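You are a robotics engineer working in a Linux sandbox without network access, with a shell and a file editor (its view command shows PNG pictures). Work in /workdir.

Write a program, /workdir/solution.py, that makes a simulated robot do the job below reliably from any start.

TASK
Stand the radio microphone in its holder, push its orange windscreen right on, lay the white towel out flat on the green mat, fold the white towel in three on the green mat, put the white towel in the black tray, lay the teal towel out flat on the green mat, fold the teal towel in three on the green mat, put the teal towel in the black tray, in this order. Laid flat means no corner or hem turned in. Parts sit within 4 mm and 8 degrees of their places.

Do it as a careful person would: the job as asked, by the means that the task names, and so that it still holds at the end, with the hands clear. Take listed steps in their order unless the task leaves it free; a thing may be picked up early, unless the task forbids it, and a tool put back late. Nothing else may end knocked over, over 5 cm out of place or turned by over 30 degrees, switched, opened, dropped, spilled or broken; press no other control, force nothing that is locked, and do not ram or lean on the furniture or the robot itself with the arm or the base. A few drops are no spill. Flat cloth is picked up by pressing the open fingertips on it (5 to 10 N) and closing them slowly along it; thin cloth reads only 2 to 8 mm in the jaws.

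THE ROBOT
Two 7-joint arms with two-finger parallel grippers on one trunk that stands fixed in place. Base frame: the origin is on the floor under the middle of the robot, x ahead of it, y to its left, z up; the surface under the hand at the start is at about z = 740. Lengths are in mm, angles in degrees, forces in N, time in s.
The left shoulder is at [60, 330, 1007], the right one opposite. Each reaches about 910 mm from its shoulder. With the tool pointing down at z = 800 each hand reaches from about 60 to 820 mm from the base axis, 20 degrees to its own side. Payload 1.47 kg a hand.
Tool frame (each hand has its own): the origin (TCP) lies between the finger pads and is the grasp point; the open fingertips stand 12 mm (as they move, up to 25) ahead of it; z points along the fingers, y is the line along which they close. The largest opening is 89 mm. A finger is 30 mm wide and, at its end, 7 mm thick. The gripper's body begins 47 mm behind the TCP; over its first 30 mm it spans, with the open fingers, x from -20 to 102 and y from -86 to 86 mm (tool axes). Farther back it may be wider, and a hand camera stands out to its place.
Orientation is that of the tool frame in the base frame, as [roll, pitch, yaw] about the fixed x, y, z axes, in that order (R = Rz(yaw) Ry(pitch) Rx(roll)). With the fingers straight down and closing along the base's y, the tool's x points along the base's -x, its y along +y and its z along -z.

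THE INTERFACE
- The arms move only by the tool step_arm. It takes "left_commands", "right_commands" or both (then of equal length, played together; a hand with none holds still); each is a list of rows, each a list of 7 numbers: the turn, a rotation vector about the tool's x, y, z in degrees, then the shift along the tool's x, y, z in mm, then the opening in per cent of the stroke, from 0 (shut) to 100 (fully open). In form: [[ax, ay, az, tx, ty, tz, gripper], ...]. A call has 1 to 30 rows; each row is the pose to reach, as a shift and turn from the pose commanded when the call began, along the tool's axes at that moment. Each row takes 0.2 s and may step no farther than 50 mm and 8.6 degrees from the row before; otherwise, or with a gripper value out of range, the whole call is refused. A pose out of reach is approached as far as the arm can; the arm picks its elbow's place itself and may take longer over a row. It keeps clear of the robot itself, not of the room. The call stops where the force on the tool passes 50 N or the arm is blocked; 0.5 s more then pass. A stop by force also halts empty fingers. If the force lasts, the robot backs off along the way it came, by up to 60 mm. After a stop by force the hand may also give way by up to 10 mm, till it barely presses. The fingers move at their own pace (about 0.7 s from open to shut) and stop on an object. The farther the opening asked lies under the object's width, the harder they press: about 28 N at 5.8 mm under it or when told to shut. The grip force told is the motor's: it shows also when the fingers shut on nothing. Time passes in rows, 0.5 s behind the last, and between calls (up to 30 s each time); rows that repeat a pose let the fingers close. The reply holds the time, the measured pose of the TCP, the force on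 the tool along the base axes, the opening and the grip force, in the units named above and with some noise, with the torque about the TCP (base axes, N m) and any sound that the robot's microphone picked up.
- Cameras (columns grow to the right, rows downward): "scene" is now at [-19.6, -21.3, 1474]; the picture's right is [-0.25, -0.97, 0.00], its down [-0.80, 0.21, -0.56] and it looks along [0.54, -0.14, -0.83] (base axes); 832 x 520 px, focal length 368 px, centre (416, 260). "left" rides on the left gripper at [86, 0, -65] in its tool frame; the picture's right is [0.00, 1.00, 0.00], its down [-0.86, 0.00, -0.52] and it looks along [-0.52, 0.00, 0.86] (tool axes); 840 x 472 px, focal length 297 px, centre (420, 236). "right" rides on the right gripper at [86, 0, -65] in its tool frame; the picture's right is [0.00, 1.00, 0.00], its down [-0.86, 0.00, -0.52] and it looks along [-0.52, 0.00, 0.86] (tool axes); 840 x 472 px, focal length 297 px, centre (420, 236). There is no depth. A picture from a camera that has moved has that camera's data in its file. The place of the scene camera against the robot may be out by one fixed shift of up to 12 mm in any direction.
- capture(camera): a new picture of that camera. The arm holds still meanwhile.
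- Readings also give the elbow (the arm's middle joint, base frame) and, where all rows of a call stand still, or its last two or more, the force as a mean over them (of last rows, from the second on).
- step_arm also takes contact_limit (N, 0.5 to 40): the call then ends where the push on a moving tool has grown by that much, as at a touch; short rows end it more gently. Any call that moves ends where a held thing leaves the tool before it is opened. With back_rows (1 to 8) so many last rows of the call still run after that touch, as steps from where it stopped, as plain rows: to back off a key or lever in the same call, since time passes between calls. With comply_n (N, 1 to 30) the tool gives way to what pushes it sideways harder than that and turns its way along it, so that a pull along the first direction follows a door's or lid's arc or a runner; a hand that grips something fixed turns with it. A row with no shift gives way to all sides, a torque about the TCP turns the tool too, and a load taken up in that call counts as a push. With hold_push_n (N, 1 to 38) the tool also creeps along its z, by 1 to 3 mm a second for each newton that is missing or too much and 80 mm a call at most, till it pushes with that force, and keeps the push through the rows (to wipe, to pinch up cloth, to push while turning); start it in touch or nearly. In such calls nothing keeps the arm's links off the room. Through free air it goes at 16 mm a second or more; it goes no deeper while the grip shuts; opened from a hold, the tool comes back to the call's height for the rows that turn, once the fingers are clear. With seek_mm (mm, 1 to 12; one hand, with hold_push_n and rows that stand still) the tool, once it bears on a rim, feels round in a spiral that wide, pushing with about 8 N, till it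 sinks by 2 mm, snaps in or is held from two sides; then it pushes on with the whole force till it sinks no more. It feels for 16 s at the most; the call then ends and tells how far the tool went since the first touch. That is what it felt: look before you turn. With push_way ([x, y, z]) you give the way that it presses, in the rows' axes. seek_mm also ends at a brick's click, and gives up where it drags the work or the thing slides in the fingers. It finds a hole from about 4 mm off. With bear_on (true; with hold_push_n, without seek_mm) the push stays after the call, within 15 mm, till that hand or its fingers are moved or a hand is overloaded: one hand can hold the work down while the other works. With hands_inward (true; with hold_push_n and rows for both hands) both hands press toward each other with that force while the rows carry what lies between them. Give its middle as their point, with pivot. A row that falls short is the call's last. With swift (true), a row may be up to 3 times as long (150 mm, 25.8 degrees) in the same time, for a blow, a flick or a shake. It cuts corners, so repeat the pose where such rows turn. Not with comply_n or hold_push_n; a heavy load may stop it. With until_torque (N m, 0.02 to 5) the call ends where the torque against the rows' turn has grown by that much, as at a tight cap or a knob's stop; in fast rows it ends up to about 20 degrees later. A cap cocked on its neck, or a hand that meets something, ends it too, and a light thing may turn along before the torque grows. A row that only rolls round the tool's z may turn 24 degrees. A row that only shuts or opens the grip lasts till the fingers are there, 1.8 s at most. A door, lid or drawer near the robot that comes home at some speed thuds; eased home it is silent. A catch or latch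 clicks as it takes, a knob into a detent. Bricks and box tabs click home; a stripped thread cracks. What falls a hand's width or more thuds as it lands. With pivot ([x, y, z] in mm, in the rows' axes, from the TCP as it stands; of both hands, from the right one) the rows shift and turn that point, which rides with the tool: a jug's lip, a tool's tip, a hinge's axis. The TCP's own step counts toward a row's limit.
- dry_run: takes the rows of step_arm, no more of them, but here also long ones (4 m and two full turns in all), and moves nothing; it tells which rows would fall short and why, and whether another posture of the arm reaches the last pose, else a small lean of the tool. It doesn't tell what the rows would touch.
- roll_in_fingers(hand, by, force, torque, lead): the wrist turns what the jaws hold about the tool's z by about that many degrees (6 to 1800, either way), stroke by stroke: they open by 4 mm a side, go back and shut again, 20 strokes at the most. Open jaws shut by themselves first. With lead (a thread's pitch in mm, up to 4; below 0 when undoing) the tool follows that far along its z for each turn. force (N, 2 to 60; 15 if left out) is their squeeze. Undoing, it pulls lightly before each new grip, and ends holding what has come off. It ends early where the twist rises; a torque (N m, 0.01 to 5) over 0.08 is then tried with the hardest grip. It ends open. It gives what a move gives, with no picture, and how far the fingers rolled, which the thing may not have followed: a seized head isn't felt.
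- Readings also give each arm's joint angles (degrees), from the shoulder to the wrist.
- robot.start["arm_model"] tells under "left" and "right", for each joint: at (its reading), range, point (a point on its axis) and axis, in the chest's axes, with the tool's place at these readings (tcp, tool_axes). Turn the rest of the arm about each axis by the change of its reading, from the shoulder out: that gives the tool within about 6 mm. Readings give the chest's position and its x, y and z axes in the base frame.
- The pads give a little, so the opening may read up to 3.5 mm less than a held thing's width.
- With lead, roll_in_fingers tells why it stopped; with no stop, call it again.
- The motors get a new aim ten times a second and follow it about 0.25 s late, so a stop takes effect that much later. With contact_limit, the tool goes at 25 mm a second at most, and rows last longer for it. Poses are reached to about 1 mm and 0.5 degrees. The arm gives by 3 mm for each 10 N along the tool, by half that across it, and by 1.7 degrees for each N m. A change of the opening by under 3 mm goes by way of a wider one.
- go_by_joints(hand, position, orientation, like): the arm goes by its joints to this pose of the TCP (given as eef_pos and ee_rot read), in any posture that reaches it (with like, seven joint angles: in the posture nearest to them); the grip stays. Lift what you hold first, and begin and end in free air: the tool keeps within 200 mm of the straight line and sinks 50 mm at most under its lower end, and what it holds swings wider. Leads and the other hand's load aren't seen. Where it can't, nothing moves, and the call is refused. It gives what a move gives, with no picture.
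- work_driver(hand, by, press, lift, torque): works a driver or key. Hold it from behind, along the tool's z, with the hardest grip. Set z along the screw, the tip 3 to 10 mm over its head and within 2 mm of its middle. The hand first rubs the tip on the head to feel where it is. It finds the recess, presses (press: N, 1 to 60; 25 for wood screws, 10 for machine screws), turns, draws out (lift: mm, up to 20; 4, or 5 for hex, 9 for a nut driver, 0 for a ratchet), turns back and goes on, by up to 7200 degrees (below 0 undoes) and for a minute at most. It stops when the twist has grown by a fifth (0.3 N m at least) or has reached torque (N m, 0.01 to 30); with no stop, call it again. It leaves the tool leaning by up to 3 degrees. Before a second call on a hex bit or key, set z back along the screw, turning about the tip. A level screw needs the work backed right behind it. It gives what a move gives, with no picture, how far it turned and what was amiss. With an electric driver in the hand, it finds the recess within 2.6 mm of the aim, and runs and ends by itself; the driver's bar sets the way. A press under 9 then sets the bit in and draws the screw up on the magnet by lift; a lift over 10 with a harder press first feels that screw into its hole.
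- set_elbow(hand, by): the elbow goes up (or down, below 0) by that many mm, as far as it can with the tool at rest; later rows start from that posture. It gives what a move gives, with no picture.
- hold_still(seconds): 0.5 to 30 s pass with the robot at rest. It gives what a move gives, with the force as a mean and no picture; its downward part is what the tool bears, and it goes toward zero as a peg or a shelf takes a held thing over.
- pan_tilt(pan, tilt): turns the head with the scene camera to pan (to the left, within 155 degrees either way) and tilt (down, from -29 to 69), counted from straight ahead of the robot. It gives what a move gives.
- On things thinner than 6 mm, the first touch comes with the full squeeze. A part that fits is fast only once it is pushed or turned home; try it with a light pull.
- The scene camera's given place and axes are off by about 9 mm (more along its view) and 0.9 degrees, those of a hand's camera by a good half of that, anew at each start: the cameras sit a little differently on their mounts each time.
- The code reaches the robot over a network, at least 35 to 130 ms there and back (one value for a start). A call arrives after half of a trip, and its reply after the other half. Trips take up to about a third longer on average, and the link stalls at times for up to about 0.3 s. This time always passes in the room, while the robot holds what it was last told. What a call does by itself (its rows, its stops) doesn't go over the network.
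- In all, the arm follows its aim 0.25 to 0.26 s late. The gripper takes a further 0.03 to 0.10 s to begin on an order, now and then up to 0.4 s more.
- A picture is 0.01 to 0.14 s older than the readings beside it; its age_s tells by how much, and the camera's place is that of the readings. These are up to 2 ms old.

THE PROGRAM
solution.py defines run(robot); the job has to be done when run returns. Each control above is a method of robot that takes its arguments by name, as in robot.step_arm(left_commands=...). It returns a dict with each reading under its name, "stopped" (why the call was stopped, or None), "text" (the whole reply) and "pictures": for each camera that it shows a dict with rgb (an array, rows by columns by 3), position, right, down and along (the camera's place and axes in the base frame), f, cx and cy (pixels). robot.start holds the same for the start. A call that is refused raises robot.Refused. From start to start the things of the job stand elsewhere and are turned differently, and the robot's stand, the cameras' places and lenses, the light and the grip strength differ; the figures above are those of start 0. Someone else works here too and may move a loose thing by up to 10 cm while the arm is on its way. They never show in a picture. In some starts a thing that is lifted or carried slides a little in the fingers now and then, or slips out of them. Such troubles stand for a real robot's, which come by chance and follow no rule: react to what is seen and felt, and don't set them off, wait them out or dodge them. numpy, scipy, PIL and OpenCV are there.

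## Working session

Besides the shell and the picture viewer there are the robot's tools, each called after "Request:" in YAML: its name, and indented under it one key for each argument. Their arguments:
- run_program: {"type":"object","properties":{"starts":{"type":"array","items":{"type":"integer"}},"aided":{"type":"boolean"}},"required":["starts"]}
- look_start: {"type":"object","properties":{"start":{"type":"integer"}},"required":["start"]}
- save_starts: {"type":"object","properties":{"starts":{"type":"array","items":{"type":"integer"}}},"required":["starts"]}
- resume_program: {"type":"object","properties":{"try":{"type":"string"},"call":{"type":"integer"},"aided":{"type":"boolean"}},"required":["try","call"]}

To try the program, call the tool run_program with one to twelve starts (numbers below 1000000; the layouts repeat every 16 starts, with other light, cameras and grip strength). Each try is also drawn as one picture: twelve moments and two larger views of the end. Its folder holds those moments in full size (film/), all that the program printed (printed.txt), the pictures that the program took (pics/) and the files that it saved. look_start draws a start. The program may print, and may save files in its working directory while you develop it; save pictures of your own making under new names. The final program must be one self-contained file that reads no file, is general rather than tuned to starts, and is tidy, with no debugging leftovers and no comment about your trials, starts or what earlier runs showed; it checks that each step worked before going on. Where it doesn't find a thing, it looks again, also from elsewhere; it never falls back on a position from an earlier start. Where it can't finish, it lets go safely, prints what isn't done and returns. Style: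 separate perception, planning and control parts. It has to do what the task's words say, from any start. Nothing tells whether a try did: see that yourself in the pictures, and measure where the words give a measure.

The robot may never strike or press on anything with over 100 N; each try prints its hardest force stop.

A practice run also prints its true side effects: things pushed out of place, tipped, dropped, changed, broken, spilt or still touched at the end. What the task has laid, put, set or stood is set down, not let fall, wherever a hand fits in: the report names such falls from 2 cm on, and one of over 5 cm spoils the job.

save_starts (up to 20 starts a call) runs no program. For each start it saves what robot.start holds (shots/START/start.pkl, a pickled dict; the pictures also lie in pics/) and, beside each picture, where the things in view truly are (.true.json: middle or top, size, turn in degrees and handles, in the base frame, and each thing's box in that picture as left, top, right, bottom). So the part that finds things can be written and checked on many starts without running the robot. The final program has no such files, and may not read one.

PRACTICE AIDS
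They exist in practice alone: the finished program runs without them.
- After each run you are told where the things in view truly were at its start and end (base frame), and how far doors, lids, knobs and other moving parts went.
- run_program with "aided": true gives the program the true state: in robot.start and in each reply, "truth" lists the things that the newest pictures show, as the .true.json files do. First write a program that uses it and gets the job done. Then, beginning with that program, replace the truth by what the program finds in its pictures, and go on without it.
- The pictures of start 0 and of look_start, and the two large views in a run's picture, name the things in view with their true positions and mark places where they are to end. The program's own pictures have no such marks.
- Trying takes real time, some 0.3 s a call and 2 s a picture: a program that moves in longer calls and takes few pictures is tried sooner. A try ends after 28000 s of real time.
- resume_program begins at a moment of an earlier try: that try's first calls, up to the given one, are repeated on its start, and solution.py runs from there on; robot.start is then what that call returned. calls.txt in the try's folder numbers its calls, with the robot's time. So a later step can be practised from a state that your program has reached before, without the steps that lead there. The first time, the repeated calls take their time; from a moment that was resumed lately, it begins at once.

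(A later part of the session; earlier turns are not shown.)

```bash
cd /workdir && cat src/c_arms.py src/c1_station.py
```

```text
# ----------------------------------------------------------------------------
# Control: moving the arms
# ----------------------------------------------------------------------------

class Arms:
    """Turns poses in the base frame into the robot's calls and keeps its newest readings."""

    GIVE = np.array([0.15, 0.15, 0.3])       # mm for each newton, along the tool's axes

    def __init__(self, robot):
        self.robot = robot
        self.readings = dict(robot.start)
        self.chain = {hand: Chain(robot.start["arm_model"][hand], robot.start["chest position"],
                                  robot.start["chest axes"]) for hand in HANDS}
        self.aim = {hand: self.pose(hand) for hand in HANDS}
        self.opening = {hand: 0.0 if self.readings[hand + "_grip_force"] > 5 else self.gap(hand)
                        for hand in HANDS}

    def pose(self, hand):
        angles = Rotation.from_euler("xyz", self.readings[hand + "_ee_rot"], degrees=True)
        return Pose(np.array(self.readings[hand + "_eef_pos"], float), angles.as_matrix())

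    def joints(self, hand):
        return np.array(self.readings[hand + "_joint angles"], float)

    def gap(self, hand):
        return self.readings[hand + "_finger_gap"]

    def force(self, hand):
        return np.array(self.readings.get(hand + "_mean force", self.readings[hand + "_force"]), float)

    def bodies(self, hand):
        """The corners of convex bodies that make up the hand and the forearm."""
        elbow, wrist, flange = self.chain[hand].forward(self.joints(hand))[1][[3, 5, 6]]
        cube = box_corners(np.array([[(-40, -40, -40), (40, 40, 40)]]))[0]
        return [*self.pose(hand).to_base(box_corners(hand_boxes(self.gap(hand)))),
                np.vstack([elbow + cube, wrist + cube]), np.vstack([wrist + cube, flange + cube])]

    def call(self, control, **arguments):
        try:
            self.readings = getattr(self.robot, control)(**arguments)
        except self.robot.Refused as refusal:
            raise Trouble(f"{control} was refused: {refusal}") from refusal
        return self.readings

    def settle(self, seconds=0.5):
        """Waits, and bases the next moves of unloaded hands on where they truly are."""
        self.call("hold_still", seconds=seconds)
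        for hand in HANDS:
            if norm(self.force(hand)) < 3.5:
                self.aim[hand] = self.pose(hand)

    def route(self, hand, goals):
        return self.chain[hand].route(self.aim[hand], goals, self.joints(hand), empty=self.opening[hand] > 1)

    def _rows(self, hand, poses, widths):
        aim = self.aim[hand]
        return [np.r_[turn_vector(aim.R.T @ pose.R), aim.to_tool(pose.p), min(100, 100 * width / STROKE)].tolist()
                for pose, width in zip(poses, widths)]

    def would_meet(self, goals, openings):
        """Whether the arms would be in each other's way, going through these poses."""
        rows = {hand + "_commands": self._rows(hand, way, [openings[hand]] * len(way)) for hand, way in goals.items()}
        try:
            return "the other arm" in self.robot.dry_run(**rows)["text"]
        except self.robot.Refused:
            return False

    def play(self, paths, openings=None, **options):
        """Plays one pose a row for each hand. Returns why the robot stopped, or None."""
        count = len(next(iter(paths.values())))
        widths = {hand: np.linspace(self.opening[hand], (openings or {}).get(hand, self.opening[hand]),
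                                    count + 1)[1:] for hand in paths}
        for first in range(0, count, 30):
            part = slice(first, first + 30)
            rows = {hand + "_commands": self._rows(hand, path[part], widths[hand][part])
                    for hand, path in paths.items()}
            stopped = self.call("step_arm", **rows, **options)["stopped"]
            halted = bool(stopped)
            for hand, path in paths.items():
                wanted, reached = path[part][-1], self.pose(hand)
                miss, twist = norm(wanted.p - reached.p), norm(turn_vector(wanted.R.T @ reached.R))
                short = f"{hand} hand out of reach" in self.readings["text"] and (miss > 3 or twist > 1)
                if "hold_push_n" in options:
                    self.aim[hand] = reached.shifted(-reached.R @ (self.GIVE * (self.force(hand) @ reached.R)))
                else:
                    self.aim[hand] = reached if halted or short else wanted
                if short and not stopped and (miss > 10 or twist > 5):
                    stopped = f"the {hand} hand fell short"
                self.opening[hand] = widths[hand][part][-1]
            if stopped:
                return stopped
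        return None

    def glide(self, goals, openings=None, speed=210.0, least_rows=1, **options):
        """Moves the hands together through their poses, on straight legs. Returns as `play` does."""
        goals = {hand: [way] if isinstance(way, Pose) else list(way) for hand, way in goals.items()}
        legs = {}
        for hand, way in goals.items():
            route = self.route(hand, way)
            legs[hand] = list(zip([self.aim[hand]] + way, way, route[0] if route else np.zeros(len(way))))
        lengths = np.max([[self._rows_for(*leg, speed) for leg in legs[hand]] for hand in legs], axis=0) + 1e-6
        steps = np.ones(max(least_rows, int(np.ceil(lengths.sum()))))
        if speed > 50:
            steps = np.r_[0.5, steps[1:], 0.5, 0.2]
        progress = np.interp(np.cumsum(steps) / steps.sum(), np.r_[0, np.cumsum(lengths)] / lengths.sum(),
                             np.arange(len(lengths) + 1))
        paths = {hand: [] for hand in legs}
        for hand, value in itertools.product(legs, progress):
            index = min(int(value), len(lengths) - 1)
            start, goal, extra = legs[hand][index]
            paths[hand] += between(start, goal, [value - index], extra)
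        return self.play(paths, openings, **options)

    @staticmethod
    def _rows_for(start, goal, extra_roll, speed):
        tenth = between(start, goal, [0.1], extra_roll)[0]
        return max(norm(goal.p - start.p) / (0.2 * speed), 10 * norm(turn_vector(start.R.T @ tenth.R)) / 7.6)

    def move(self, goals, openings=None, **options):
        """A move through free air; any stop is trouble."""
        stopped = self.glide(goals, openings, **options)
        if stopped:
            raise Trouble(stopped)

    def grip(self, openings, rows=1, **options):
        return self.play({hand: [self.aim[hand]] * rows for hand in openings}, openings, **options)

    def touch(self, hand, way, force, speed=25.0):
        """Moves by `way` at most, until the hand meets something. Tells whether it did."""
        return bool(self.glide({hand: self.aim[hand].shifted(way)}, speed=speed, contact_limit=force))

    def by_joints(self, hand, pose):
        """Takes the arm through free air into its plain posture for this pose. Tells whether the robot found a way."""
        like = self.chain[hand].posture(pose)
        if like is None:
            return False
        angles = Rotation.from_matrix(pose.R).as_euler("xyz", degrees=True)
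        try:
            self.call("go_by_joints", hand=hand, position=pose.p.tolist(), orientation=angles.tolist(), like=like.tolist())
        except Trouble:
            return False
        self.aim[hand] = self.pose(hand)
        if self.readings["stopped"]:
            raise Trouble(self.readings["stopped"])
        return True

    def swing(self, hand, pose):
        """A move by the joints if it is long and high above the table, else a straight one."""
        start, shoulder = self.aim[hand], self.chain[hand].shoulder
        long = norm(pose.p - start.p) > 150 or norm(turn_vector(start.R.T @ pose.R)) > 40
        if long and min(start.p[2], pose.p[2]) > SWING_HEIGHT - 5:
            if self.by_joints(hand, pose):
                return
            outward = azimuth(pose.p - shoulder)
            self.move({hand: Pose(at_height(shoulder + 490 * heading(outward), 950), pointing_down(outward))})
            if self.by_joints(hand, pose):
                return
        self.move({hand: pose})


# ----------------------------------------------------------------------------
# Control: looking
# ----------------------------------------------------------------------------

class Station:
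    """The arms and their calibrated cameras at the table."""

    def __init__(self, robot):
        self.robot, self.arms = robot, Arms(robot)
        self.mat, self.mounts, self.casts = None, {}, {}

    def look(self, camera):
        picture = self.robot.capture(camera=camera)["pictures"][camera]
        view = View(camera, picture, self.mounts.get(camera, np.zeros(6)), self.casts.get(camera, (0.0, 0.0)))
        for hand in HANDS:
            for corners in self.arms.bodies(hand):
                view.blank_out(corners)
        return view

    def look_round(self):
        self.arms.settle()
        return [self.look(camera) for camera in HANDS + ("scene",)]

    def look_from(self, hand, eye, target, camera_side=AHEAD):
        self.make_room_for(hand)
        self.arms.move({hand: look_pose(eye, target, camera_side)}, {hand: STROKE})
        self.arms.settle()
        return self.look(hand)

    def rest(self, hand):
        pose = Pose(np.array([430.0, 330 * SIDE[hand], 1060]), pointing_down(0))
        if not self.arms.by_joints(hand, pose):
            self.arms.move({hand: pose})

    def make_room_for(self, hand):
        """Takes the other, empty hand out to its side."""
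        other = OTHER[hand]
        aside = Pose(np.array([400.0, self.mat.centre[1] + 560 * SIDE[other], 1060]), self.watch_pose(other).R)
        if norm(self.arms.aim[other].p - aside.p) > 10:
            self.arms.move({other: aside}, speed=240)

    def watch_pose(self, hand):
        """A pose beside the mat from which the hand camera sees all of it."""
        outward = SIDE[hand] * LEFT
        foot = self.mat.centre + 55 * AHEAD
        return look_pose(foot + 350 * outward + 400 * UP, foot + 75 * outward, outward)

    def withdraw(self, hands=HANDS):
        """Takes empty hands straight up, then to where they watch the mat."""
        arms = self.arms
        ways = {hand: [self.reachable(hand, [arms.aim[hand].at_height(max(arms.aim[hand].p[2], 900))])[0],
                       self.watch_pose(hand)] for hand in hands}
        if any(norm(way[-1].p - arms.aim[hand].p) > 10 or arms.opening[hand] < 85 for hand, way in ways.items()):
            arms.move(ways, {hand: STROKE for hand in hands})
        for hand in hands:
            if np.abs(arms.joints(hand) - arms.chain[hand].posture(self.watch_pose(hand))).max() > 25:
                arms.by_joints(hand, self.watch_pose(hand))

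    def reachable(self, hand, poses):
        """The poses, each leant as little as lets the hand go through all of them."""
        chain, start, joints, way = self.arms.chain[hand], self.arms.aim[hand], self.arms.joints(hand), []
        for pose in poses:
            for option in leaning(pose, chain.shoulder):
                route = chain.route(start, [option], joints)
                if route:
                    break
            else:
                raise OutOfReach(f"the {hand} hand cannot reach {np.round(pose.p)}")
            way.append(option)
            start, joints = option, route[1]
        return way

    def watch_mat(self):
        self.withdraw()
        return self.look_round()

    def prepare(self):
        """Finds the mat and calibrates all three cameras on it."""
        for hand in HANDS:
            self.rest(hand)
        for pan in (-3, -25, 20):
            self.arms.call("pan_tilt", pan=pan, tilt=56)
            self.arms.settle()
            self.mat = find_mat(self.look("scene"))
            if self.mat:
                break
        else:
            raise Trouble("the green mat is not in sight")
        views = [View(camera, picture) for camera, picture in self.robot.start["pictures"].items() if camera in HANDS]
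        views += [self.look(hand) for hand in HANDS] + self.watch_mat()
        self.mat, self.mounts = calibrate(views, self.mat)
        self.casts = {view.camera: colour_cast(view, self.mat) for view in views[-3:]}
```

```bash
cd /workdir && cat src/a_head.py src/b_view.py src/p_kin.py
```

```text
"""Set up a radio microphone, then lay out, fold and stow two towels, with two arms.

The file has five parts: geometry, perception (pictures in, places out), planning
(places in, poses out), control (poses in, robot calls out) and the job itself.
Lengths are in mm, angles in degrees, forces in N; places are in the base frame.
"""
import copy
import itertools
from dataclasses import dataclass

import cv2
import numpy as np
from scipy import ndimage
from scipy.optimize import least_squares
from scipy.spatial.transform import Rotation

HANDS = ("left", "right")
SIDE = {"left": 1.0, "right": -1.0}
OTHER = {"left": "right", "right": "left"}
AHEAD, LEFT, UP = np.eye(3)

TABLE_Z = 740.0
STROKE = 89.0            # largest opening of the jaws
TIP = 25.0               # the shut fingertips stand this far ahead of the TCP
HAND_CAMERA = np.array([86.0, 0.0, -65.0])
FINGER_ROW = 272         # a hand camera sees its own open fingers from this row down
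MAT_SIZE = np.array([430.0, 520.0])
TOWEL_SIDE = 300.0


class Trouble(Exception):
    """A step cannot be done as planned."""


class OutOfReach(Trouble):
    """The arms cannot take the planned way."""


# ----------------------------------------------------------------------------
# Geometry
# ----------------------------------------------------------------------------

def norm(v):
    return np.linalg.norm(v, axis=-1)


def unit(v):
    v = np.asarray(v, float)
    return v / np.maximum(norm(v), 1e-9)[..., None]


def angle_between(a, b):
    return np.degrees(np.arccos(np.clip(np.sum(unit(a) * unit(b), axis=-1), -1, 1)))


def azimuth(v):
    return np.degrees(np.arctan2(v[1], v[0]))


def heading(degrees):
    return np.array([np.cos(np.radians(degrees)), np.sin(np.radians(degrees)), 0.0])


def wrap(degrees, period=360.0):
    return (degrees + period / 2) % period - period / 2


def at_height(p, z):
    return np.array([p[0], p[1], z], float)


def level(v):
    return at_height(v, 0.0)


def turn(rotation_vector):
    return Rotation.from_rotvec(rotation_vector, degrees=True).as_matrix()


def turn_vector(matrix):
    return Rotation.from_matrix(matrix).as_rotvec(degrees=True)


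def swing(a, b):
    """The shortest rotation vector that takes direction a to direction b."""
    return unit(np.cross(a, b)) * angle_between(a, b)


def tool_axes(fingers, camera_side):
    """Tool orientation with z along `fingers` and x toward `camera_side`."""
    z = unit(fingers)
    x = unit(camera_side - z * np.dot(camera_side, z))
    return np.column_stack([x, np.cross(z, x), z])


def pointing_down(camera_azimuth, lean=0.0):
    """Fingers down, then swung by `lean` toward the camera's side."""
    return tool_axes(-UP, heading(camera_azimuth)) @ turn([0, lean, 0])


def hand_boxes(width):
    """The hand as boxes (low corner, high corner) in tool axes: four for the fingers, three for the body."""
    half, tip = width / 2, TIP - 13 * abs(width / STROKE) ** 3.5
    fingers = np.array([[(-15, half, -5), (15, half + 9, tip)], [(-16, half, -47), (16, half + 22, -5)]])
    body = [[(-20, -half - 42, -77), (20, half + 42, -47)], [(20, -30, -110), (110, 30, -47)],
            [(-40, -58, -190), (45, 58, -77)]]
    return np.vstack([fingers, np.sort(fingers * [1, -1, 1], axis=1), body])


def box_corners(boxes):
    return np.array([list(itertools.product(*box.T)) for box in boxes])


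@dataclass
class Pose:
    p: np.ndarray
    R: np.ndarray

    def shifted(self, by):
        return Pose(self.p + by, self.R)

    def backed(self, distance):
        return self.shifted(-distance * self.R[:, 2])

    def at_height(self, z):
        return Pose(at_height(self.p, z), self.R)

    def turned(self, rotation_vector, about):
        T = turn(rotation_vector)
        return Pose(about + T @ (self.p - about), T @ self.R)

    def to_base(self, point):
        return self.p + point @ self.R.T

    def to_tool(self, point):
        return (point - self.p) @ self.R

    @property
    def tip(self):
        return self.p + TIP * self.R[:, 2]


ORIGIN = Pose(np.zeros(3), np.eye(3))


def tip_pose(tip, R):
    """The pose that puts the shut fingertips at `tip`."""
    return Pose(tip - TIP * R[:, 2], R)


def roll_between(a, b):
    """The turn about the fingers that is left once they have been swung from pose a to pose b."""
    return turn_vector((turn(swing(a.R[:, 2], b.R[:, 2])) @ a.R).T @ b.R)[2]


def between(a, b, fractions, extra_roll=0.0):
    """Poses on the straight way from a to b; `extra_roll` of 360 rolls the other way round."""
    tilt, roll = swing(a.R[:, 2], b.R[:, 2]), roll_between(a, b) + extra_roll
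    return [Pose(a.p + f * (b.p - a.p), turn(f * tilt) @ a.R @ turn(f * roll * UP)) for f in fractions]


# ----------------------------------------------------------------------------
# Perception: cameras and colours
# ----------------------------------------------------------------------------

@dataclass
class Patch:
    """A level rectangle of the table as a picture: rows run along x, columns along y."""
    origin: np.ndarray
    shape: tuple
    step: float = 1.0

    @classmethod
    def around(cls, centre, size, step=1.0):
        size = np.broadcast_to(size, 2)
        return cls(np.asarray(centre[:2]) - size / 2, tuple((size / step).astype(int) + 1), step)

    def place(self, cells, z=TABLE_Z):
        xy = self.origin + np.asarray(cells, float) * self.step
        return np.concatenate([xy, np.full(xy.shape[:-1] + (1,), z)], axis=-1)

    def places(self, z=TABLE_Z):
        return self.place(np.moveaxis(np.indices(self.shape), 0, -1), z)

    def read(self, image, places):
        cells = (np.asarray(places)[..., :2] - self.origin) / self.step
        return sample(image, cells[..., ::-1])


def sample(image, pixels):
    """Values of a one-channel image at (column, row) places between its pixels."""
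    pixels = np.asarray(pixels, float)
    values = ndimage.map_coordinates(np.asarray(image, np.float32), pixels.reshape(-1, 2).T[::-1],
                                     order=1, mode="nearest")
    return values.reshape(pixels.shape[:-1])


class View:
    """One picture with its camera; `mount` corrects the camera's turn and shift, `cast` its colours."""

    def __init__(self, camera, picture, mount=np.zeros(6), cast=(0.0, 0.0)):
        self.camera = camera
        self.rgb = np.asarray(picture["rgb"])
        axes = np.column_stack([picture[name] for name in ("right", "down", "along")])
        self.given = Pose(np.array(picture["position"], float), turn(turn_vector(axes)))
        self.focal = picture["f"]
        self.centre = np.array([picture["cx"], picture["cy"]]) - 0.5
        self.remount(mount)
        smooth = cv2.GaussianBlur(self.rgb.astype(np.float32), (0, 0), 0.7)
        red, green, blue = np.moveaxis(np.log(smooth + 4), -1, 0)
        self.smooth = smooth
        self.brightness = smooth.mean(axis=-1)
        self.redness, self.blueness = red - green - cast[0], blue - green - cast[1]
        self.blind = np.zeros(self.brightness.shape, np.uint8)

    def blank_out(self, corners):
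        """Marks what a convex body covers."""
        if np.min(self.pose.to_tool(corners)[:, 2]) > 10:
            cv2.fillConvexPoly(self.blind, cv2.convexHull(np.round(self.project(corners)).astype(np.int32)), 1)

    def without(self, places):
        """A copy in which the thing that fills these places does not count."""
        view = copy.copy(self)
        view.blind = self.blind.copy()
        view.blank_out(places.reshape(-1, 3))
        return view

    def remount(self, mount):
        self.pose = Pose(self.given.to_base(mount[3:]), self.given.R @ turn(mount[:3]))

    def project(self, points):
        local = (np.asarray(points) - self.pose.p) @ self.pose.R
        return self.centre + self.focal * local[..., :2] / np.maximum(local[..., 2:], 1.0)

    def shows(self, points, margin=3):
        pixels = self.project(points)
        return np.all((pixels >= margin) & (pixels < np.array(self.rgb.shape[1::-1]) - margin), axis=-1)

    def rays(self, pixels):
        offsets = (np.asarray(pixels, float) - self.centre) / self.focal
        return unit(np.concatenate([offsets, np.ones(offsets.shape[:-1] + (1,))], axis=-1) @ self.pose.R.T)

    def on_level(self, pixels, z):
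        rays = self.rays(pixels)
        return self.pose.p + rays * (z - self.pose.p[2]) / np.minimum(rays[..., 2:], -1e-3)

    def from_above(self, image, patch, z=TABLE_Z, outside=np.nan):
        pixels = self.project(patch.places(z)).astype(np.float32)
        return cv2.remap(np.asarray(image, np.float32), pixels, None, cv2.INTER_LINEAR, borderValue=[outside] * 4)


def disc(radius):
    return cv2.getStructuringElement(cv2.MORPH_ELLIPSE, (2 * radius + 1, 2 * radius + 1))


def opened(mask, radius):
    return cv2.morphologyEx(mask.astype(np.uint8), cv2.MORPH_OPEN, disc(radius)) > 0


def closed(mask, radius):
    return cv2.morphologyEx(mask.astype(np.uint8), cv2.MORPH_CLOSE, disc(radius)) > 0


def grown(mask, radius):
    return cv2.dilate(mask.astype(np.uint8), disc(radius)) > 0


def blobs(mask, least_area):
    """The connected parts of a mask, largest first."""
    _, labels, stats, _ = cv2.connectedComponentsWithStats(mask.astype(np.uint8), connectivity=4)
    areas = stats[1:, cv2.CC_STAT_AREA]
    return [labels == 1 + index for index in np.argsort(-areas) if areas[index] >= least_area]


def depth_inside(mask):
    """Distance to the mask's edge in pixels, positive inside."""
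    inside, outside = (cv2.distanceTransform(part.astype(np.uint8), cv2.DIST_L2, cv2.DIST_MASK_PRECISE)
                       for part in (mask, ~mask))
    return np.clip(np.where(mask, inside - 0.5, 0.5 - outside), -1e3, 1e3)


# ----------------------------------------------------------------------------
# Planning: what the arms can reach
# ----------------------------------------------------------------------------

class Chain:
    """Kinematics of one arm; predicts how it follows a list of tool poses."""

    def __init__(self, model, chest_position, chest_axes):
        chest = np.array(chest_axes, float).T
        self.reference = np.array(model["at"], float)
        self.axes = unit(np.array(model["axis"]) @ chest.T)
        self.points = np.array(model["point"]) @ chest.T + chest_position
        self.tool = Pose(chest @ model["tcp"] + chest_position,
                         turn(turn_vector(chest @ np.array(model["tool_axes"]).T)))
        self.low, self.high = (np.array(model["range"], float) + [4, -4]).T
        self.low[3], self.high[3] = 30.0, 179.0      # the elbow is never quite straight
        self.high[5] = 135.0                         # the gripper keeps off the forearm
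        self.shoulder = self.points[0]

    def forward(self, joints):
        R, t, points, axes = np.eye(3), np.zeros(3), [], []
        turns = turn(self.axes * (joints - self.reference)[:, None])
        for T, axis, point in zip(turns, self.axes, self.points):
            points.append(R @ point + t)
            axes.append(R @ axis)
            t = t + R @ (point - T @ point)
            R = R @ T
        return Pose(R @ self.tool.p + t, R @ self.tool.R), np.array(points), np.array(axes)

    def solve(self, goal, joints):
        """The joint angles nearest to `joints` that reach `goal`, or None."""
        for _ in range(25):
            pose, points, axes = self.forward(joints)
            error = np.r_[(goal.p - pose.p) / 300, np.radians(turn_vector(goal.R @ pose.R.T))]
            if norm(error) < 3e-3:
                return joints
            J = np.vstack([np.cross(axes, pose.p - points).T / 300, axes.T])
            step = self._damped_step(J, error)
            stuck = np.where(step > 0, joints >= self.high, joints <= self.low)
            if stuck.any():
                step = self._damped_step(J * ~stuck, error)
            joints = np.clip(joints + step * min(1, 20 / np.abs(step).max()), self.low, self.high)
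        return None

    @staticmethod
    def _damped_step(J, error):
        return np.degrees(J.T @ np.linalg.solve(J @ J.T + 2e-3 * np.eye(6), error))

    def posture(self, goal):
        """Plain joint angles, with the elbow up and the wrist not flipped, that reach `goal`; or None."""
        found = []
        for pitch in (60, -40):
            seed = np.array([azimuth(goal.backed(250).p - self.shoulder) * self.axes[0, 2], 25, 0, 110, 0, pitch, 0])
            pose, _, axes = self.forward(seed)
            seed[6] = np.clip(roll_between(pose, goal) * axes[6] @ pose.R[:, 2], -165, 165)
            found.append(self.solve(goal, seed))
        return min((joints for joints in found if joints is not None),
                   key=lambda joints: np.abs(joints[[2, 4]]).sum(), default=None)

    def follow(self, poses, joints):
        for pose in poses:
            joints = self.solve(pose, joints)
            if joints is None:
                break
        return joints

    def route(self, start, goals, joints, empty=False):
        """For each leg its extra roll, and the last joints; or None. Only an empty hand rolls the long way round."""
        rolls = []
        for goal in goals:
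            whole = turn_vector(start.R.T @ goal.R)
            ways = [0.0] + ([-360.0 * np.sign(whole[2])] if empty and abs(whole[2]) > 30 else [])
            for extra in ways:
                count = int(max(norm(goal.p - start.p) / 60, abs(norm(whole) - abs(extra)) / 12)) + 1
                end = self.follow(between(start, goal, np.arange(1, count + 1) / count, extra), joints)
                if end is not None and abs(end[6]) < max(163, abs(joints[6]) + 1):
                    break
            else:
                return None
            rolls.append(extra)
            start, joints = goal, end
        return rolls, joints
```

```bash
cd /workdir && cat src/b2_towel.py src/p1_towel.py src/e4.py src/e6.py src/dbg.py fake.py sm.py
```

```text
# ----------------------------------------------------------------------------
# Perception: towels and the tray
# ----------------------------------------------------------------------------

CLOTH_Z = TABLE_Z + 3
TRAY_SIZE = np.array([250.0, 350.0])
TRAY_FLOOR = TABLE_Z + 4
TRAY_RIM = TABLE_Z + 25


def towel_likeness(view, colour, mat):
    """Above zero where a pixel has the towel's colour."""
    if colour == "teal":
        return np.minimum.reduce([view.blueness + 0.17, 0.09 - view.blueness, -0.3 - view.redness])
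    pixels = np.moveaxis(np.indices(view.brightness.shape)[::-1], 0, -1)
    before_mat = mat.margin(view.on_level(pixels, TABLE_Z)) > 4
    yellowness = -cv2.GaussianBlur(view.blueness, (0, 0), 0.8)
    unlike_table = yellowness - np.interp(view.brightness, [170, 215, 240], [0.055, 0.035, -0.03])
    return np.minimum.reduce([view.redness + 0.18, 0.25 - view.redness, (view.brightness - 32) / 100,
                              np.where(before_mat, 1.0, 3 * unlike_table)])


@dataclass
class Hem:
    """The outline from a corner on, for as long as it runs smoothly."""
    places: np.ndarray
    inward: np.ndarray
    heights: np.ndarray

    @property
    def length(self):
        return Outline.SPACING * (len(self.places) - 1)

    def at(self, distance):
        index = int(np.clip(distance / Outline.SPACING, 0, len(self.places) - 1))
        return self.places[index], self.inward[index]


@dataclass
class Corner:
    place: np.ndarray
    inward: np.ndarray
    angle: float
    bluntness: float
    height: float
    hems: tuple

    @property
    def trust(self):
        """From 0 to 1: how much this looks like a single one of the towel's own corners."""
        shortest = min(hem.length for hem in self.hems)
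        doubt = (((self.angle - 91) / 17) ** 2 + (max(self.bluntness - 2, 0) / 3) ** 2
                 + (max(self.height - 3, 0) / 12) ** 2 + (max(45 - shortest, 0) / 25) ** 2)
        return float(np.exp(-doubt))


class Outline:
    """A towel's footprint, cut from views that look at it from different sides.

    Along a hem that lies on the table the views agree; at a raised fold they part.
    """

    SPACING = 2.0

    def __init__(self, views, patch, depths, mask):
        self.patch, self.mask = patch, mask
        cells = np.argwhere(mask)
        self.centre = patch.place(cells.mean(axis=0))
        self.coverage = len(cells) * patch.step ** 2 / TOWEL_SIDE ** 2
        self.places = self._trace(patch, mask)
        self.box = Rectangle.enclosing(self.places)
        self.tangents = unit(np.roll(self.places, -4, axis=0) - np.roll(self.places, 4, axis=0))
        self.inward = np.cross(UP, self.tangents)
        self.heights = self._edge_heights(views, depths)
        self.corners = self._find_corners()

    @classmethod
    def find(cls, views, colour, mat, patch):
        depths, votes = [], 0
        for view in views:
            likeness = towel_likeness(view, colour, mat)
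            if view.camera in HANDS:
                likeness[FINGER_ROW:] = np.nan
            above = view.from_above(likeness, patch, CLOTH_Z)
            cloth = ndimage.binary_fill_holes(closed(above > 0, 2))
            unseen = np.isnan(above)
            depths.append(np.where(unseen, np.nan, depth_inside(cloth | unseen) * patch.step))
            votes = votes + (cloth & ~unseen)
        footprint = ~np.any(np.array(depths) < 0, axis=0) & (votes >= min(2, len(views)))
        parts = [part for part in blobs(opened(footprint, 2), 6000 / patch.step ** 2)
                 if part[:, 0].sum() * patch.step < 200]       # not the cream wall on the right
        return cls(views, patch, depths, ndimage.binary_fill_holes(parts[0])) if parts else None

    def _trace(self, patch, mask):
        """Evenly spaced places round the mask, counterclockwise from above."""
        contours, _ = cv2.findContours(mask.astype(np.uint8), cv2.RETR_EXTERNAL, cv2.CHAIN_APPROX_NONE)
        ring = patch.place(max(contours, key=len)[:, 0, ::-1])
        if np.cross(ring, np.roll(ring, -1, axis=0))[:, 2].sum() < 0:
            ring = ring[::-1]
        ring = ndimage.gaussian_filter1d(ring, 1.2, axis=0, mode="wrap")
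        ring = np.vstack([ring, ring[:1]])
        run = np.r_[0, np.cumsum(norm(np.diff(ring, axis=0)))]
        stations = np.arange(0, run[-1], self.SPACING)
        return np.column_stack([np.interp(stations, run, column) for column in ring.T])

    def _edge_heights(self, views, depths):
        """How high the cloth stands at each place of the outline, by parallax."""
        overhangs = np.array([self.patch.read(depth, self.places) for depth in depths]).T
        slopes = np.array([np.sum(self.inward * (view.pose.p - self.places), axis=1) / (view.pose.p[2] - TABLE_Z)
                           for view in views]).T
        heights = np.full(len(self.places), np.inf)
        for a, b in itertools.permutations(range(len(views)), 2):
            lever = slopes[:, b] - slopes[:, a]
            height = np.abs(overhangs[:, b] - overhangs[:, a]) / np.maximum(lever, 0.35)
            heights = np.fmin(heights, np.where(lever > 0.35, height, np.nan))
        return np.where(np.isfinite(heights), heights, 6.0)

    def _find_corners(self):
        count, corners = len(self.places), []
        ahead, behind = (unit(np.roll(self.places, -12 * way, axis=0) - self.places) for way in (1, -1))
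        bend = (180 - angle_between(ahead, behind)) * np.sign(np.cross(ahead, behind)[:, 2])
        for index in np.flatnonzero((bend > 42) & (bend == ndimage.maximum_filter1d(bend, 19, mode="wrap"))):
            flanks = [(index + way * np.arange(3, 15)) % count for way in (1, -1)]
            middles = [self.places[flank].mean(axis=0) for flank in flanks]
            ways = [unit(np.polyfit(np.arange(12), self.places[flank], 1)[0]) for flank in flanks]
            along = np.linalg.lstsq(np.column_stack([ways[0], -ways[1]]), middles[1] - middles[0], rcond=None)[0]
            apex = middles[0] + along[0] * ways[0]
            bluntness = norm(self.places - apex).min()
            height = np.mean([np.median(self.heights[flank]) for flank in flanks])
            corners.append(Corner(apex if bluntness < 5 else self.places[index], unit(sum(ways)),
                                  angle_between(*ways), bluntness, height,
                                  (self._hem(index, 1), self._hem(index, -1))))
        return corners

    def _hem(self, index, way):
        order = (index + way * np.arange(int(1.05 * TOWEL_SIDE / self.SPACING) + 12)) % len(self.places)
        tangents = self.tangents[order]
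        kinks = np.r_[np.zeros(11), angle_between(tangents[6:-10], tangents[16:])]
        ends = np.flatnonzero((kinks > 27) | (angle_between(tangents[:len(kinks)], tangents[9]) > 55) & (kinks > 0))
        last = ends[0] + np.argmax(kinks[ends[0]:ends[0] + 9]) if len(ends) else len(kinks)
        order = order[:min(last, int(1.02 * TOWEL_SIDE / self.SPACING)) + 1]
        inward = self.inward[order[np.clip(np.arange(len(order)), 6, len(order) - 6)]]
        return Hem(self.places[order], unit(ndimage.uniform_filter1d(inward, 11, axis=0)), self.heights[order])

    def fitted_box(self):
        """The rectangle through the middle of the outline's four sides."""
        box = self.box
        for _ in range(2):
            local = box.to_local(self.places)
            lines = np.zeros((2, 2, 2))
            for axis, end in itertools.product((0, 1), (0, 1)):
                side = local[(abs(local[:, 1 - axis]) < 0.4 * box.size[1 - axis])
                             & ((self.inward @ box.axes[axis] < 0) == end)]
                if len(side) < 5:
                    return box
                lines[axis, end] = np.polyfit(side[:, 1 - axis], side[:, axis], 1)
            slope = np.average([-lines[0, :, 0].mean(), lines[1, :, 0].mean()], weights=box.size[::-1] ** 2)
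            box = Rectangle(box.to_base(lines[:, :, 1].mean(axis=1)), box.yaw + np.degrees(np.arctan(slope)),
                            np.abs(lines[:, 1, 1] - lines[:, 0, 1]))
        return box

    def is_rectangle(self, least, most, slack):
        """Whether the footprint is a whole rectangle with sides between `least` and `most`."""
        box = self.fitted_box()
        corners = box.to_base(np.array([[1, 1], [1, -1], [-1, 1], [-1, -1]]) * box.size / 2)
        missing = max(norm(self.places - corner).min() for corner in corners)
        return bool(np.all(box.size >= least) and np.all(box.size <= most)
                    and np.abs(box.margin(self.places)).max() < slack and missing < 1.4 * slack)


def find_tray(view):
    """The tray, by the thin dark line of its rim."""
    patch = Patch.around([420, 330], np.array([720, 960]), step=3)
    shade = np.log(view.from_above(view.brightness, patch, TRAY_RIM - 10, outside=100) + 10)
    lines = np.minimum(cv2.morphologyEx(shade, cv2.MORPH_BLACKHAT, disc(6)), 0.6)
    stencil = Patch.around([0, 0], 444, step=3).places()
    best, tray = 0.2, None
    for yaw in np.arange(-60.0, 61, 1.5):
        rim = np.exp(-((Rectangle(TABLE_Z * UP, yaw, TRAY_SIZE).margin(stencil) - 2) / 4) ** 2)
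        match = cv2.filter2D(lines, -1, (rim / rim.sum()).astype(np.float32), borderType=cv2.BORDER_CONSTANT)
        if match.max() > best:
            best = match.max()
            tray = Rectangle(patch.place(np.unravel_index(match.argmax(), match.shape)), yaw, TRAY_SIZE)
    return tray


def look_pose(eye, target, camera_side):
    """The pose from which the hand camera at `eye` sees `target` in the part that the fingers leave free."""
    R = tool_axes(target - eye, camera_side) @ turn([0, 16, 0])
    return Pose(eye - R @ HAND_CAMERA, R)


def leaning(pose, shoulder):
    """The pose, then ever more leaning ones with the fingertips at the same place."""
    outward = level(pose.p - shoulder)
    axis = np.cross(unit(outward), UP)
    yield pose
    for lean in (4, 8, 12, 17, 22, 27, 32, 38, 45):
        tilted = pose.turned(axis * (lean if norm(outward) > 400 else -lean), pose.tip)
        yield tilted.shifted(12 * np.sin(np.radians(lean)) * UP)


# ----------------------------------------------------------------------------
# Planning: where to take a towel
# ----------------------------------------------------------------------------

CORNER_INSET = 20.0


@dataclass
class Pinch:
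    """One finger comes down outside `edge`, the other `bite` inside it."""
    edge: np.ndarray
    inward: np.ndarray
    bite: float = 38.0
    width: float = 42.0
    dip: float = 0.0         # degrees by which the outer finger stands lower

    def pose(self, z, flipped):
        middle = self.edge + (self.bite - self.width / 2) * self.inward
        pose = Pose(at_height(middle, z), pointing_down(azimuth(self.inward) + (90 if flipped else -90)))
        return pose.turned(self.dip * np.cross(self.inward, UP), pose.tip)


def tip_pinch(outline, place):
    """A pinch at a point that sticks out of the outline."""
    cloth = outline.patch.place(np.argwhere(outline.mask)[::7])
    return Pinch(place, unit(cloth[norm(cloth - place) < 50].mean(axis=0) - place), 48.0, 48.0)


def hem_trust(hem):
    return np.interp(np.mean(hem.heights < 5), [0.2, 0.7], [0.3, 1.0])


def two_hand_options(outline):
    """(promise, kind, pinches) for each way to lift the towel with both hands.

    Two neighbouring corners open it fully. A corner with a long piece of its hem, or with
    a place beside the opposite corner, leaves a whole hem in the open for the next lift.
    """
    corners = [corner for corner in outline.corners if corner.trust > 0.1]
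    for corner, hem in ((corner, hem) for corner in corners for hem in corner.hems):
        trust = corner.trust ** 0.5 * hem_trust(hem)
        if hem.length >= 175:
            yield (trust * np.interp(hem.length, [175, 260, 290], [0.55, 0.85, 1.0]), "hem",
                   [Pinch(*hem.at(CORNER_INSET)), Pinch(*hem.at(hem.length - CORNER_INSET))])
        far = outline.places[np.argmax(norm(outline.places - corner.place))]
        if hem.length >= 55 and norm(far - corner.place) > 325:
            far_trust = max([0.6] + [other.trust for other in corners if norm(other.place - far) < 25])
            yield (trust * far_trust * np.interp(hem.length, [55, 110], [0.35, 0.6]), "skew",
                   [Pinch(*hem.at(min(hem.length - 15, 125))), tip_pinch(outline, far)])
    for first, second in itertools.permutations(corners, 2):
        line, hems = second.place - first.place, (first.hems[0], second.hems[1])
        skew = max(angle_between(hem.at(30)[0] - hem.places[0], way * line) for hem, way in zip(hems, (1, -1)))
        yield ((first.trust * second.trust) ** 0.5 * np.interp(skew, [20, 65], [1, 0])
               * np.interp(norm(line), [150, 170, 280, 312, 320], [0, 0.7, 1.1, 1.1, 0]), "corners",
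               [Pinch(*hem.at(CORNER_INSET)) for hem in hems])


def one_hand_options(outline):
    """(promise, kind, pinches) for hanging the towel from one place, best a corner."""
    reach = norm(outline.places - outline.centre)
    for corner in outline.corners:
        yield (0.1 + 0.1 * corner.trust ** 0.5 * norm(corner.place - outline.centre) / reach.max(), "hang",
               [Pinch(corner.place, corner.inward, 48.0, 48.0)])
    for index in np.flatnonzero(reach == ndimage.maximum_filter1d(reach, 25, mode="wrap")):
        yield 0.125 * reach[index] / reach.max(), "hang", [tip_pinch(outline, outline.places[index])]


def side_pinches(outline, box, axis, end, stations, **shape):
    """Pinches on one side of a rectangular outline, at `stations` along that side."""
    inward = -end * box.axes[axis]
    side = outline.places[outline.inward @ inward > 0.5]
    along = box.to_local(side)[:, 1 - axis]
    return [Pinch(side[np.argmin(abs(along - station))], inward, **shape) for station in stations]


def run(robot):
    global FOLD_BITE, FOLD_LEAN, CARRY
    v = int(robot.robot.start['pictures']['scene']['f'] * 10)
    station = Station(robot); station.prepare(); robot.log.append(dict(cam='cal', mat=(station.mat.centre, station.mat.yaw), mounts=station.mounts, casts=station.casts))
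    try:
        h = np.array(robot.seen['microphone holder']['centre']); w = np.array(robot.seen['foam windscreen']['centre']); m = (h + w) / 2
        for eye, t in (([600, h[1] - 90, 960], h), ([720, h[1] + 30, 1000], h + [-50, 50, 0]), ([620, w[1] - 100, 960], w), ([580, w[1] + 30, 960], m)):
            station.look_from('right', np.array(eye), t)
    except Trouble as t: OUT('look', t)
    for k, (colour, slot) in enumerate((("white", 55), ("teal", -55))):
        CARRY = (v + k) % 4; FOLD_BITE = (30., 38.)[(v // 4 + k) % 2]; FOLD_LEAN = 0
        OUT('VARIANT', CARRY, FOLD_BITE, FOLD_LEAN)
        towel = Towel(station, colour)
        towel.lay_flat(); towel.fold(); towel.stow(slot); NOTE(towel, 'end', 0, [])
def run(robot):
    station = Station(robot); station.prepare(); robot.log.append(dict(cam='cal', mat=(station.mat.centre, station.mat.yaw), mounts=station.mounts, casts=station.casts))
    m = Microphone(station); m.stand(); m.cover()

import pickle as _pickle, time as _time, traceback as _tb
np.set_printoptions(precision=1, suppress=True, linewidth=200)
def OUT(*a):
    with open('trace.txt', 'a') as f: f.write(' '.join(map(str, a)) + '\n')
class Spy:
    def __init__(s, robot):
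        s.robot = robot; s.start = dict(robot.start); s.Refused = robot.Refused; s.n = 0; s.t0 = _time.time(); s.seen = {}; s.log = []
        if 'arm_model' not in s.start or 'left_eef_pos' not in s.start:
            s.start.update(robot.hold_still(seconds=0.5)); s.n += 1
            s.start.setdefault('arm_model', ARM_MODEL)
        s.read = {k: v for k, v in s.start.items() if k not in ('pictures', 'text', 'truth')}
        s.note(robot.start)
    def note(s, r):
        for t in r.get('truth') or []: s.seen[t['name']] = t
    def save(s):
        _pickle.dump(s.log, open('log.pkl', 'wb'))
    def __getattr__(s, name):
        def f(**kw):
            s.n += 1
            try: r = getattr(s.robot, name)(**kw)
            except s.Refused as e:
                OUT('#%d %s REFUSED %s' % (s.n, name, e)); raise
            s.note(r)
            if 'left_eef_pos' in r: s.read.update({k: v for k, v in r.items() if k not in ('pictures', 'text', 'truth')})
            if name == 'dry_run': OUT('#%d dry' % s.n, r['text'][:150])
            elif name == 'capture':
                c = kw['camera']; p = dict(r['pictures'][c]); p['rgb'] = cv2.imencode('.png', p['rgb'])[1]
                s.log.append(dict(n=s.n, cam=c, pic=p, truth=dict(s.seen), read=dict(s.read)))
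                OUT('#%d capture %s [%d]' % (s.n, c, len(s.log) - 1))
            else:
                hs = [h for h in HANDS if h + '_commands' in kw or kw.get('hand') == h or name == 'hold_still']
                extra = [l for l in r['text'].split('\n') if not l.startswith(('left_', 'right_', 'time', 'chest', 'head', 'left joints', 'right joints'))]
                o = {k: (np.round(v, 1).tolist() if isinstance(v, (list, float)) else v) for k, v in kw.items() if 'commands' not in k and k not in ('hand', 'position', 'orientation', 'like')}
                rows = max([len(v) for k, v in kw.items() if 'commands' in k] or [0])
                OUT('#%d %s%s t=%.0f/%.0f' % (s.n, name[:4], rows or '', s.read['time'], _time.time() - s.t0), o or '',
                    *['%s %s q%s f%s gap %s/%.0f' % (h[0].upper(), np.round(s.read[h + '_eef_pos'], 1).tolist(), ','.join('%.0f' % q for q in s.read[h + '_joint angles']), np.round(r.get(h + '_mean force', s.read[h + '_force']), 1).tolist(), s.read[h + '_finger_gap'], s.read[h + '_grip_force']) for h in hs],
                    ' | '.join(extra).replace("the force on the tool changed by as much as was asked; the commanded pose now lies on the row's line, as far along as the tool got", 'TOUCH'))
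            return r
        return f
_run = run
def run(robot):
    global SPY
    SPY = Spy(robot)
    try: _run(SPY)
    except Exception: OUT("EXC", " < ".join("%s:%d" % (f.name, f.lineno) for f in _tb.extract_tb(__import__("sys").exc_info()[2])[::-1]), _tb.format_exc().splitlines()[-1])
    finally: SPY.save()
ARM_MODEL = {'left': {'at': [-74.5, -19.64, 37.22, 111.47, 11.76, 84.55, 139.93], 'range': [[-175.0, 175.0], [-116.0, 118.0], [-175.0, 175.0], [-3.0, 181.0], [-175.0, 175.0], [-95.0, 178.0], [-175.0, 175.0]], 'point': [[60.0, 330.0, 0.0], [60.0, 330.0, 0.0], [33.7, 235.1, 276.0], [74.8, 264.5, 290.0], [351.5, 476.5, 332.8], [351.5, 476.5, 332.8], [409.6, 525.4, 235.7]], 'axis': [[0.0, 0.0, -1.0], [-0.9636, 0.2673, 0.0], [0.0898, 0.3239, -0.9418], [-0.6151, 0.7618, 0.2033], [-0.7618, -0.6407, 0.0956], [-0.6436, 0.7654, 0.0004], [0.0007, 0.0001, 1.0]], 'slides': [False, False, False, False, False, False, False], 'tcp': [409.5, 525.4, 85.9], 'tool_axes': [[-1.0, 0.0001, 0.0007], [0.0001, 1.0, -0.0001], [-0.0007, -0.0001, -1.0]]}, 'right': {'at': [73.2, -45.52, -39.52, 122.62, -27.12, 94.92, -139.37], 'range': [[-175.0, 175.0], [-116.0, 118.0], [-175.0, 175.0], [-3.0, 181.0], [-175.0, 175.0], [-95.0, 178.0], [-175.0, 175.0]], 'point': [[60.0, -330.0, 0.0], [60.0, -330.0, 0.0], [-0.4, -530.1, 205.3], [39.8, -512.6, 234.2], [317.2, -321.0, 332.3], [317.2, -321.0, 332.3], [374.8, -271.4, 235.3]], 'axis': [[0.0, 0.0, 1.0], [-0.9573, 0.289, 0.0], [-0.2062, -0.683, 0.7007], [-0.6096, 0.6498, 0.454], [0.7559, 0.6491, 0.0858], [-0.6515, 0.7587, -0.0001], [0.0001, 0.0, -1.0]], 'slides': [False, False, False, False, False, False, False], 'tcp': [374.9, -271.4, 85.5], 'tool_axes': [[-1.0, -0.0003, -0.0001], [-0.0003, 1.0, 0.0], [0.0001, 0.0, -1.0]]}}
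def NOTE(towel, kind, promise, pinches):
    t = SPY.seen.get(towel.colour + ' towel', {}); o = towel.outline; b = o.fitted_box()
    OUT('>>', towel.colour, kind, '%.2f cov %.2f box' % (promise, o.coverage), b.size, 'dev %.0f' % np.abs(b.margin(o.places)).max(), np.array(t.get('own_corners', []), int).tolist(), t.get('lies_open'), t.get('top_z'))
    SPY.log.append(dict(cam='note', n=SPY.n, colour=towel.colour, kind=kind, promise=promise, pinches=[(p.edge, p.inward, p.bite, p.width) for p in pinches], patch=(o.patch.origin, o.patch.shape, o.patch.step)))
    SPY.save()
def print(*a): OUT('PRINT', *a)

def FIT(p, s): FIT.last = s
NAMES = dict(holder='microphone holder', microphone='radio microphone', windscreen='foam windscreen')
def _nm(p): return 'holder' if p.profile is HOLDER else 'microphone' if p.profile is MICROPHONE else 'windscreen'
def _err(p):
    if p is None: return 'None'
    t = SPY.seen.get(NAMES[_nm(p)])
    return '%s t%.0f' % (p.centre - t['centre'] if t else p.centre, p.tilt)
def KIT(k):
    OUT('>> KIT', *['%s %s t%s %s;' % (n[0], SPY.seen.get(N, {}).get('centre'), SPY.seen.get(N, {}).get('tilt'), _err(getattr(k, n)) if k else '') for n, N in NAMES.items()]); SPY.save()
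def LINE(*ps): KIT(None); OUT('>> LINE exp/seen/base/again', *map(_err, ps))
"""Kinematic stand-in for the robot with flat painted pictures, to catch coding errors offline."""
import pickle,numpy as np,cv2,sys,os
os.chdir('/workdir/tmp'); open('trace.txt','w').close()
G={'__name__':'__main__'}; exec(compile(open('/workdir/solution.py').read(),'/workdir/solution.py','exec'),G)
globals().update({k:v for k,v in G.items() if k!='print'})
class Fake:
    class Refused(Exception): pass
    def __init__(s,i,my):
        s.start=pickle.load(open(f'/workdir/shots/{i}/start.pkl','rb')); s.r=dict(s.start); s.my=my; s.k=0
        s.ch={h:Chain(s.start['arm_model'][h],s.start['chest position'],s.start['chest axes']) for h in HANDS}
        s.q={h:np.array(s.r[h+'_joint angles']) for h in HANDS}; s.P={h:s.ch[h].forward(s.q[h])[0] for h in HANDS}
    def out(s,st=None):
        for h in HANDS:
            s.r[h+'_eef_pos']=s.P[h].p.tolist(); s.r[h+'_ee_rot']=Rotation.from_matrix(s.P[h].R).as_euler('xyz',degrees=True).tolist(); s.r[h+'_joint angles']=s.q[h].tolist()
        return dict(s.r,stopped=st,text='')
    def hold_still(s,seconds): s.r['time']+=seconds; return s.out()
    def dry_run(s,**k): return dict(text='every row is in reach',stopped=None)
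    def pan_tilt(s,**k): return s.out()
    def go_by_joints(s,hand,position,orientation,like):
        s.P[hand]=Pose(np.array(position),Rotation.from_euler('xyz',orientation,degrees=True).as_matrix()); s.q[hand]=s.ch[hand].solve(s.P[hand],np.array(like)); return s.out()
    def step_arm(s,**k):
        rel=False
        for h in HANDS:
            P0=s.P[h]
            for row in k.get(h+'_commands',[]):
                P=Pose(P0.to_base(np.array(row[3:6])),P0.R@turn(row[:3]))
                assert norm(P.p-s.P[h].p)<=50 and norm(turn_vector(P.R.T@s.P[h].R))<=8.6
                q=s.ch[h].solve(P,s.q[h])
                if q is None: print('short',h,P.p,s.q[h])
                else: s.q[h]=q
                s.P[h]=P; rel|=s.r[h+'_finger_gap']==5 and row[6]>6; s.r[h+'_finger_gap']=max(5,row[6]*.89)
                if 'contact_limit' in k: break
        s.k+=rel; s.r['time']+=.5+.2*max(len(k.get(h+'_commands',[])) for h in HANDS)
        return s.out('touch' if 'contact_limit' in k else None)
    def capture(s,camera):
        p=dict(s.start['pictures'][camera])
        if camera!='scene':
            P=s.P[camera]; p.update(position=P.to_base(HAND_CAMERA),right=P.R[:,1],down=P.R@[-.856,0,-.517],along=P.R@[-.517,0,.856])
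        v=View(camera,p); W=np.full((1200,2400,3),150,np.uint8); my=s.my
        def poly(pts,c): cv2.fillPoly(W,[np.array([[y+my+1200,x] for x,y in pts],np.int32)],c)
        def rect(x0,x1,y0,y1): return [(x0,y0),(x1,y0),(x1,y1),(x0,y1)]
        poly(rect(210,640,-260,260),(80,122,88)); poly(rect(312,562,339,689),(20,20,20)); poly(rect(320,554,347,681),(70,70,70))
        seq=[[(250,-400),(400,-380),(410,-480),(330,-540)],[(400,200),(480,-100),(400,-180),(320,-100)],[(300,200),(520,0),(350,-187),(290,-150)],rect(265,565,-110,190),rect(365,565,-110,190),rect(365,465,-110,190),rect(440,540,365,665)]
        poly(seq[min(s.k,6)],(210,205,185)); poly([(x-(110 if s.k>11 else 0),y-(250 if s.k<7 else 0)) for x,y in seq[min(max(0,s.k-6),6)]],(48,86,82))
        X=v.on_level(np.moveaxis(np.indices(v.brightness.shape)[::-1],0,-1),741)
        p['rgb']=cv2.remap(W,(X[...,1]+1200).astype(np.float32),X[...,0].astype(np.float32),cv2.INTER_LINEAR)
        return dict(pictures={camera:p},stopped=None,text='')
G['run'](Fake(int(sys.argv[1]),int(sys.argv[2])))
import sys,glob,re
for d in sorted(glob.glob('runs/'+sys.argv[1]+'*'),key=lambda d:int(d.split('start')[1])):
    L=open(d+'/trace.txt').read().splitlines(); o=[]
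    for l in L:
        if l.startswith('>>'):
            w=l.split(); o.append('%s%s(%s)'%(w[2],'' if float(w[3])>2 or float(w[3])==0 else w[3][1:],w[-2])+(' '+re.search(r'box (\[.*?\] dev \d+)',l)[1] if w[2] in('fold','stow') else ''))
        elif not l.startswith('#'): o.append('{'+l.replace('PRINT ','').replace('Laying out the ','').replace('; trying again.','').replace('; the commanded pose is now the measured one','')[:int(sys.argv[2]) if len(sys.argv)>2 else 200]+'}')
    t=[m[1] for l in L if (m:=re.search(r' t=(\d+/\d+)',l))]
    print(d[5:],t[-1] if t else '',' '.join(o))
```

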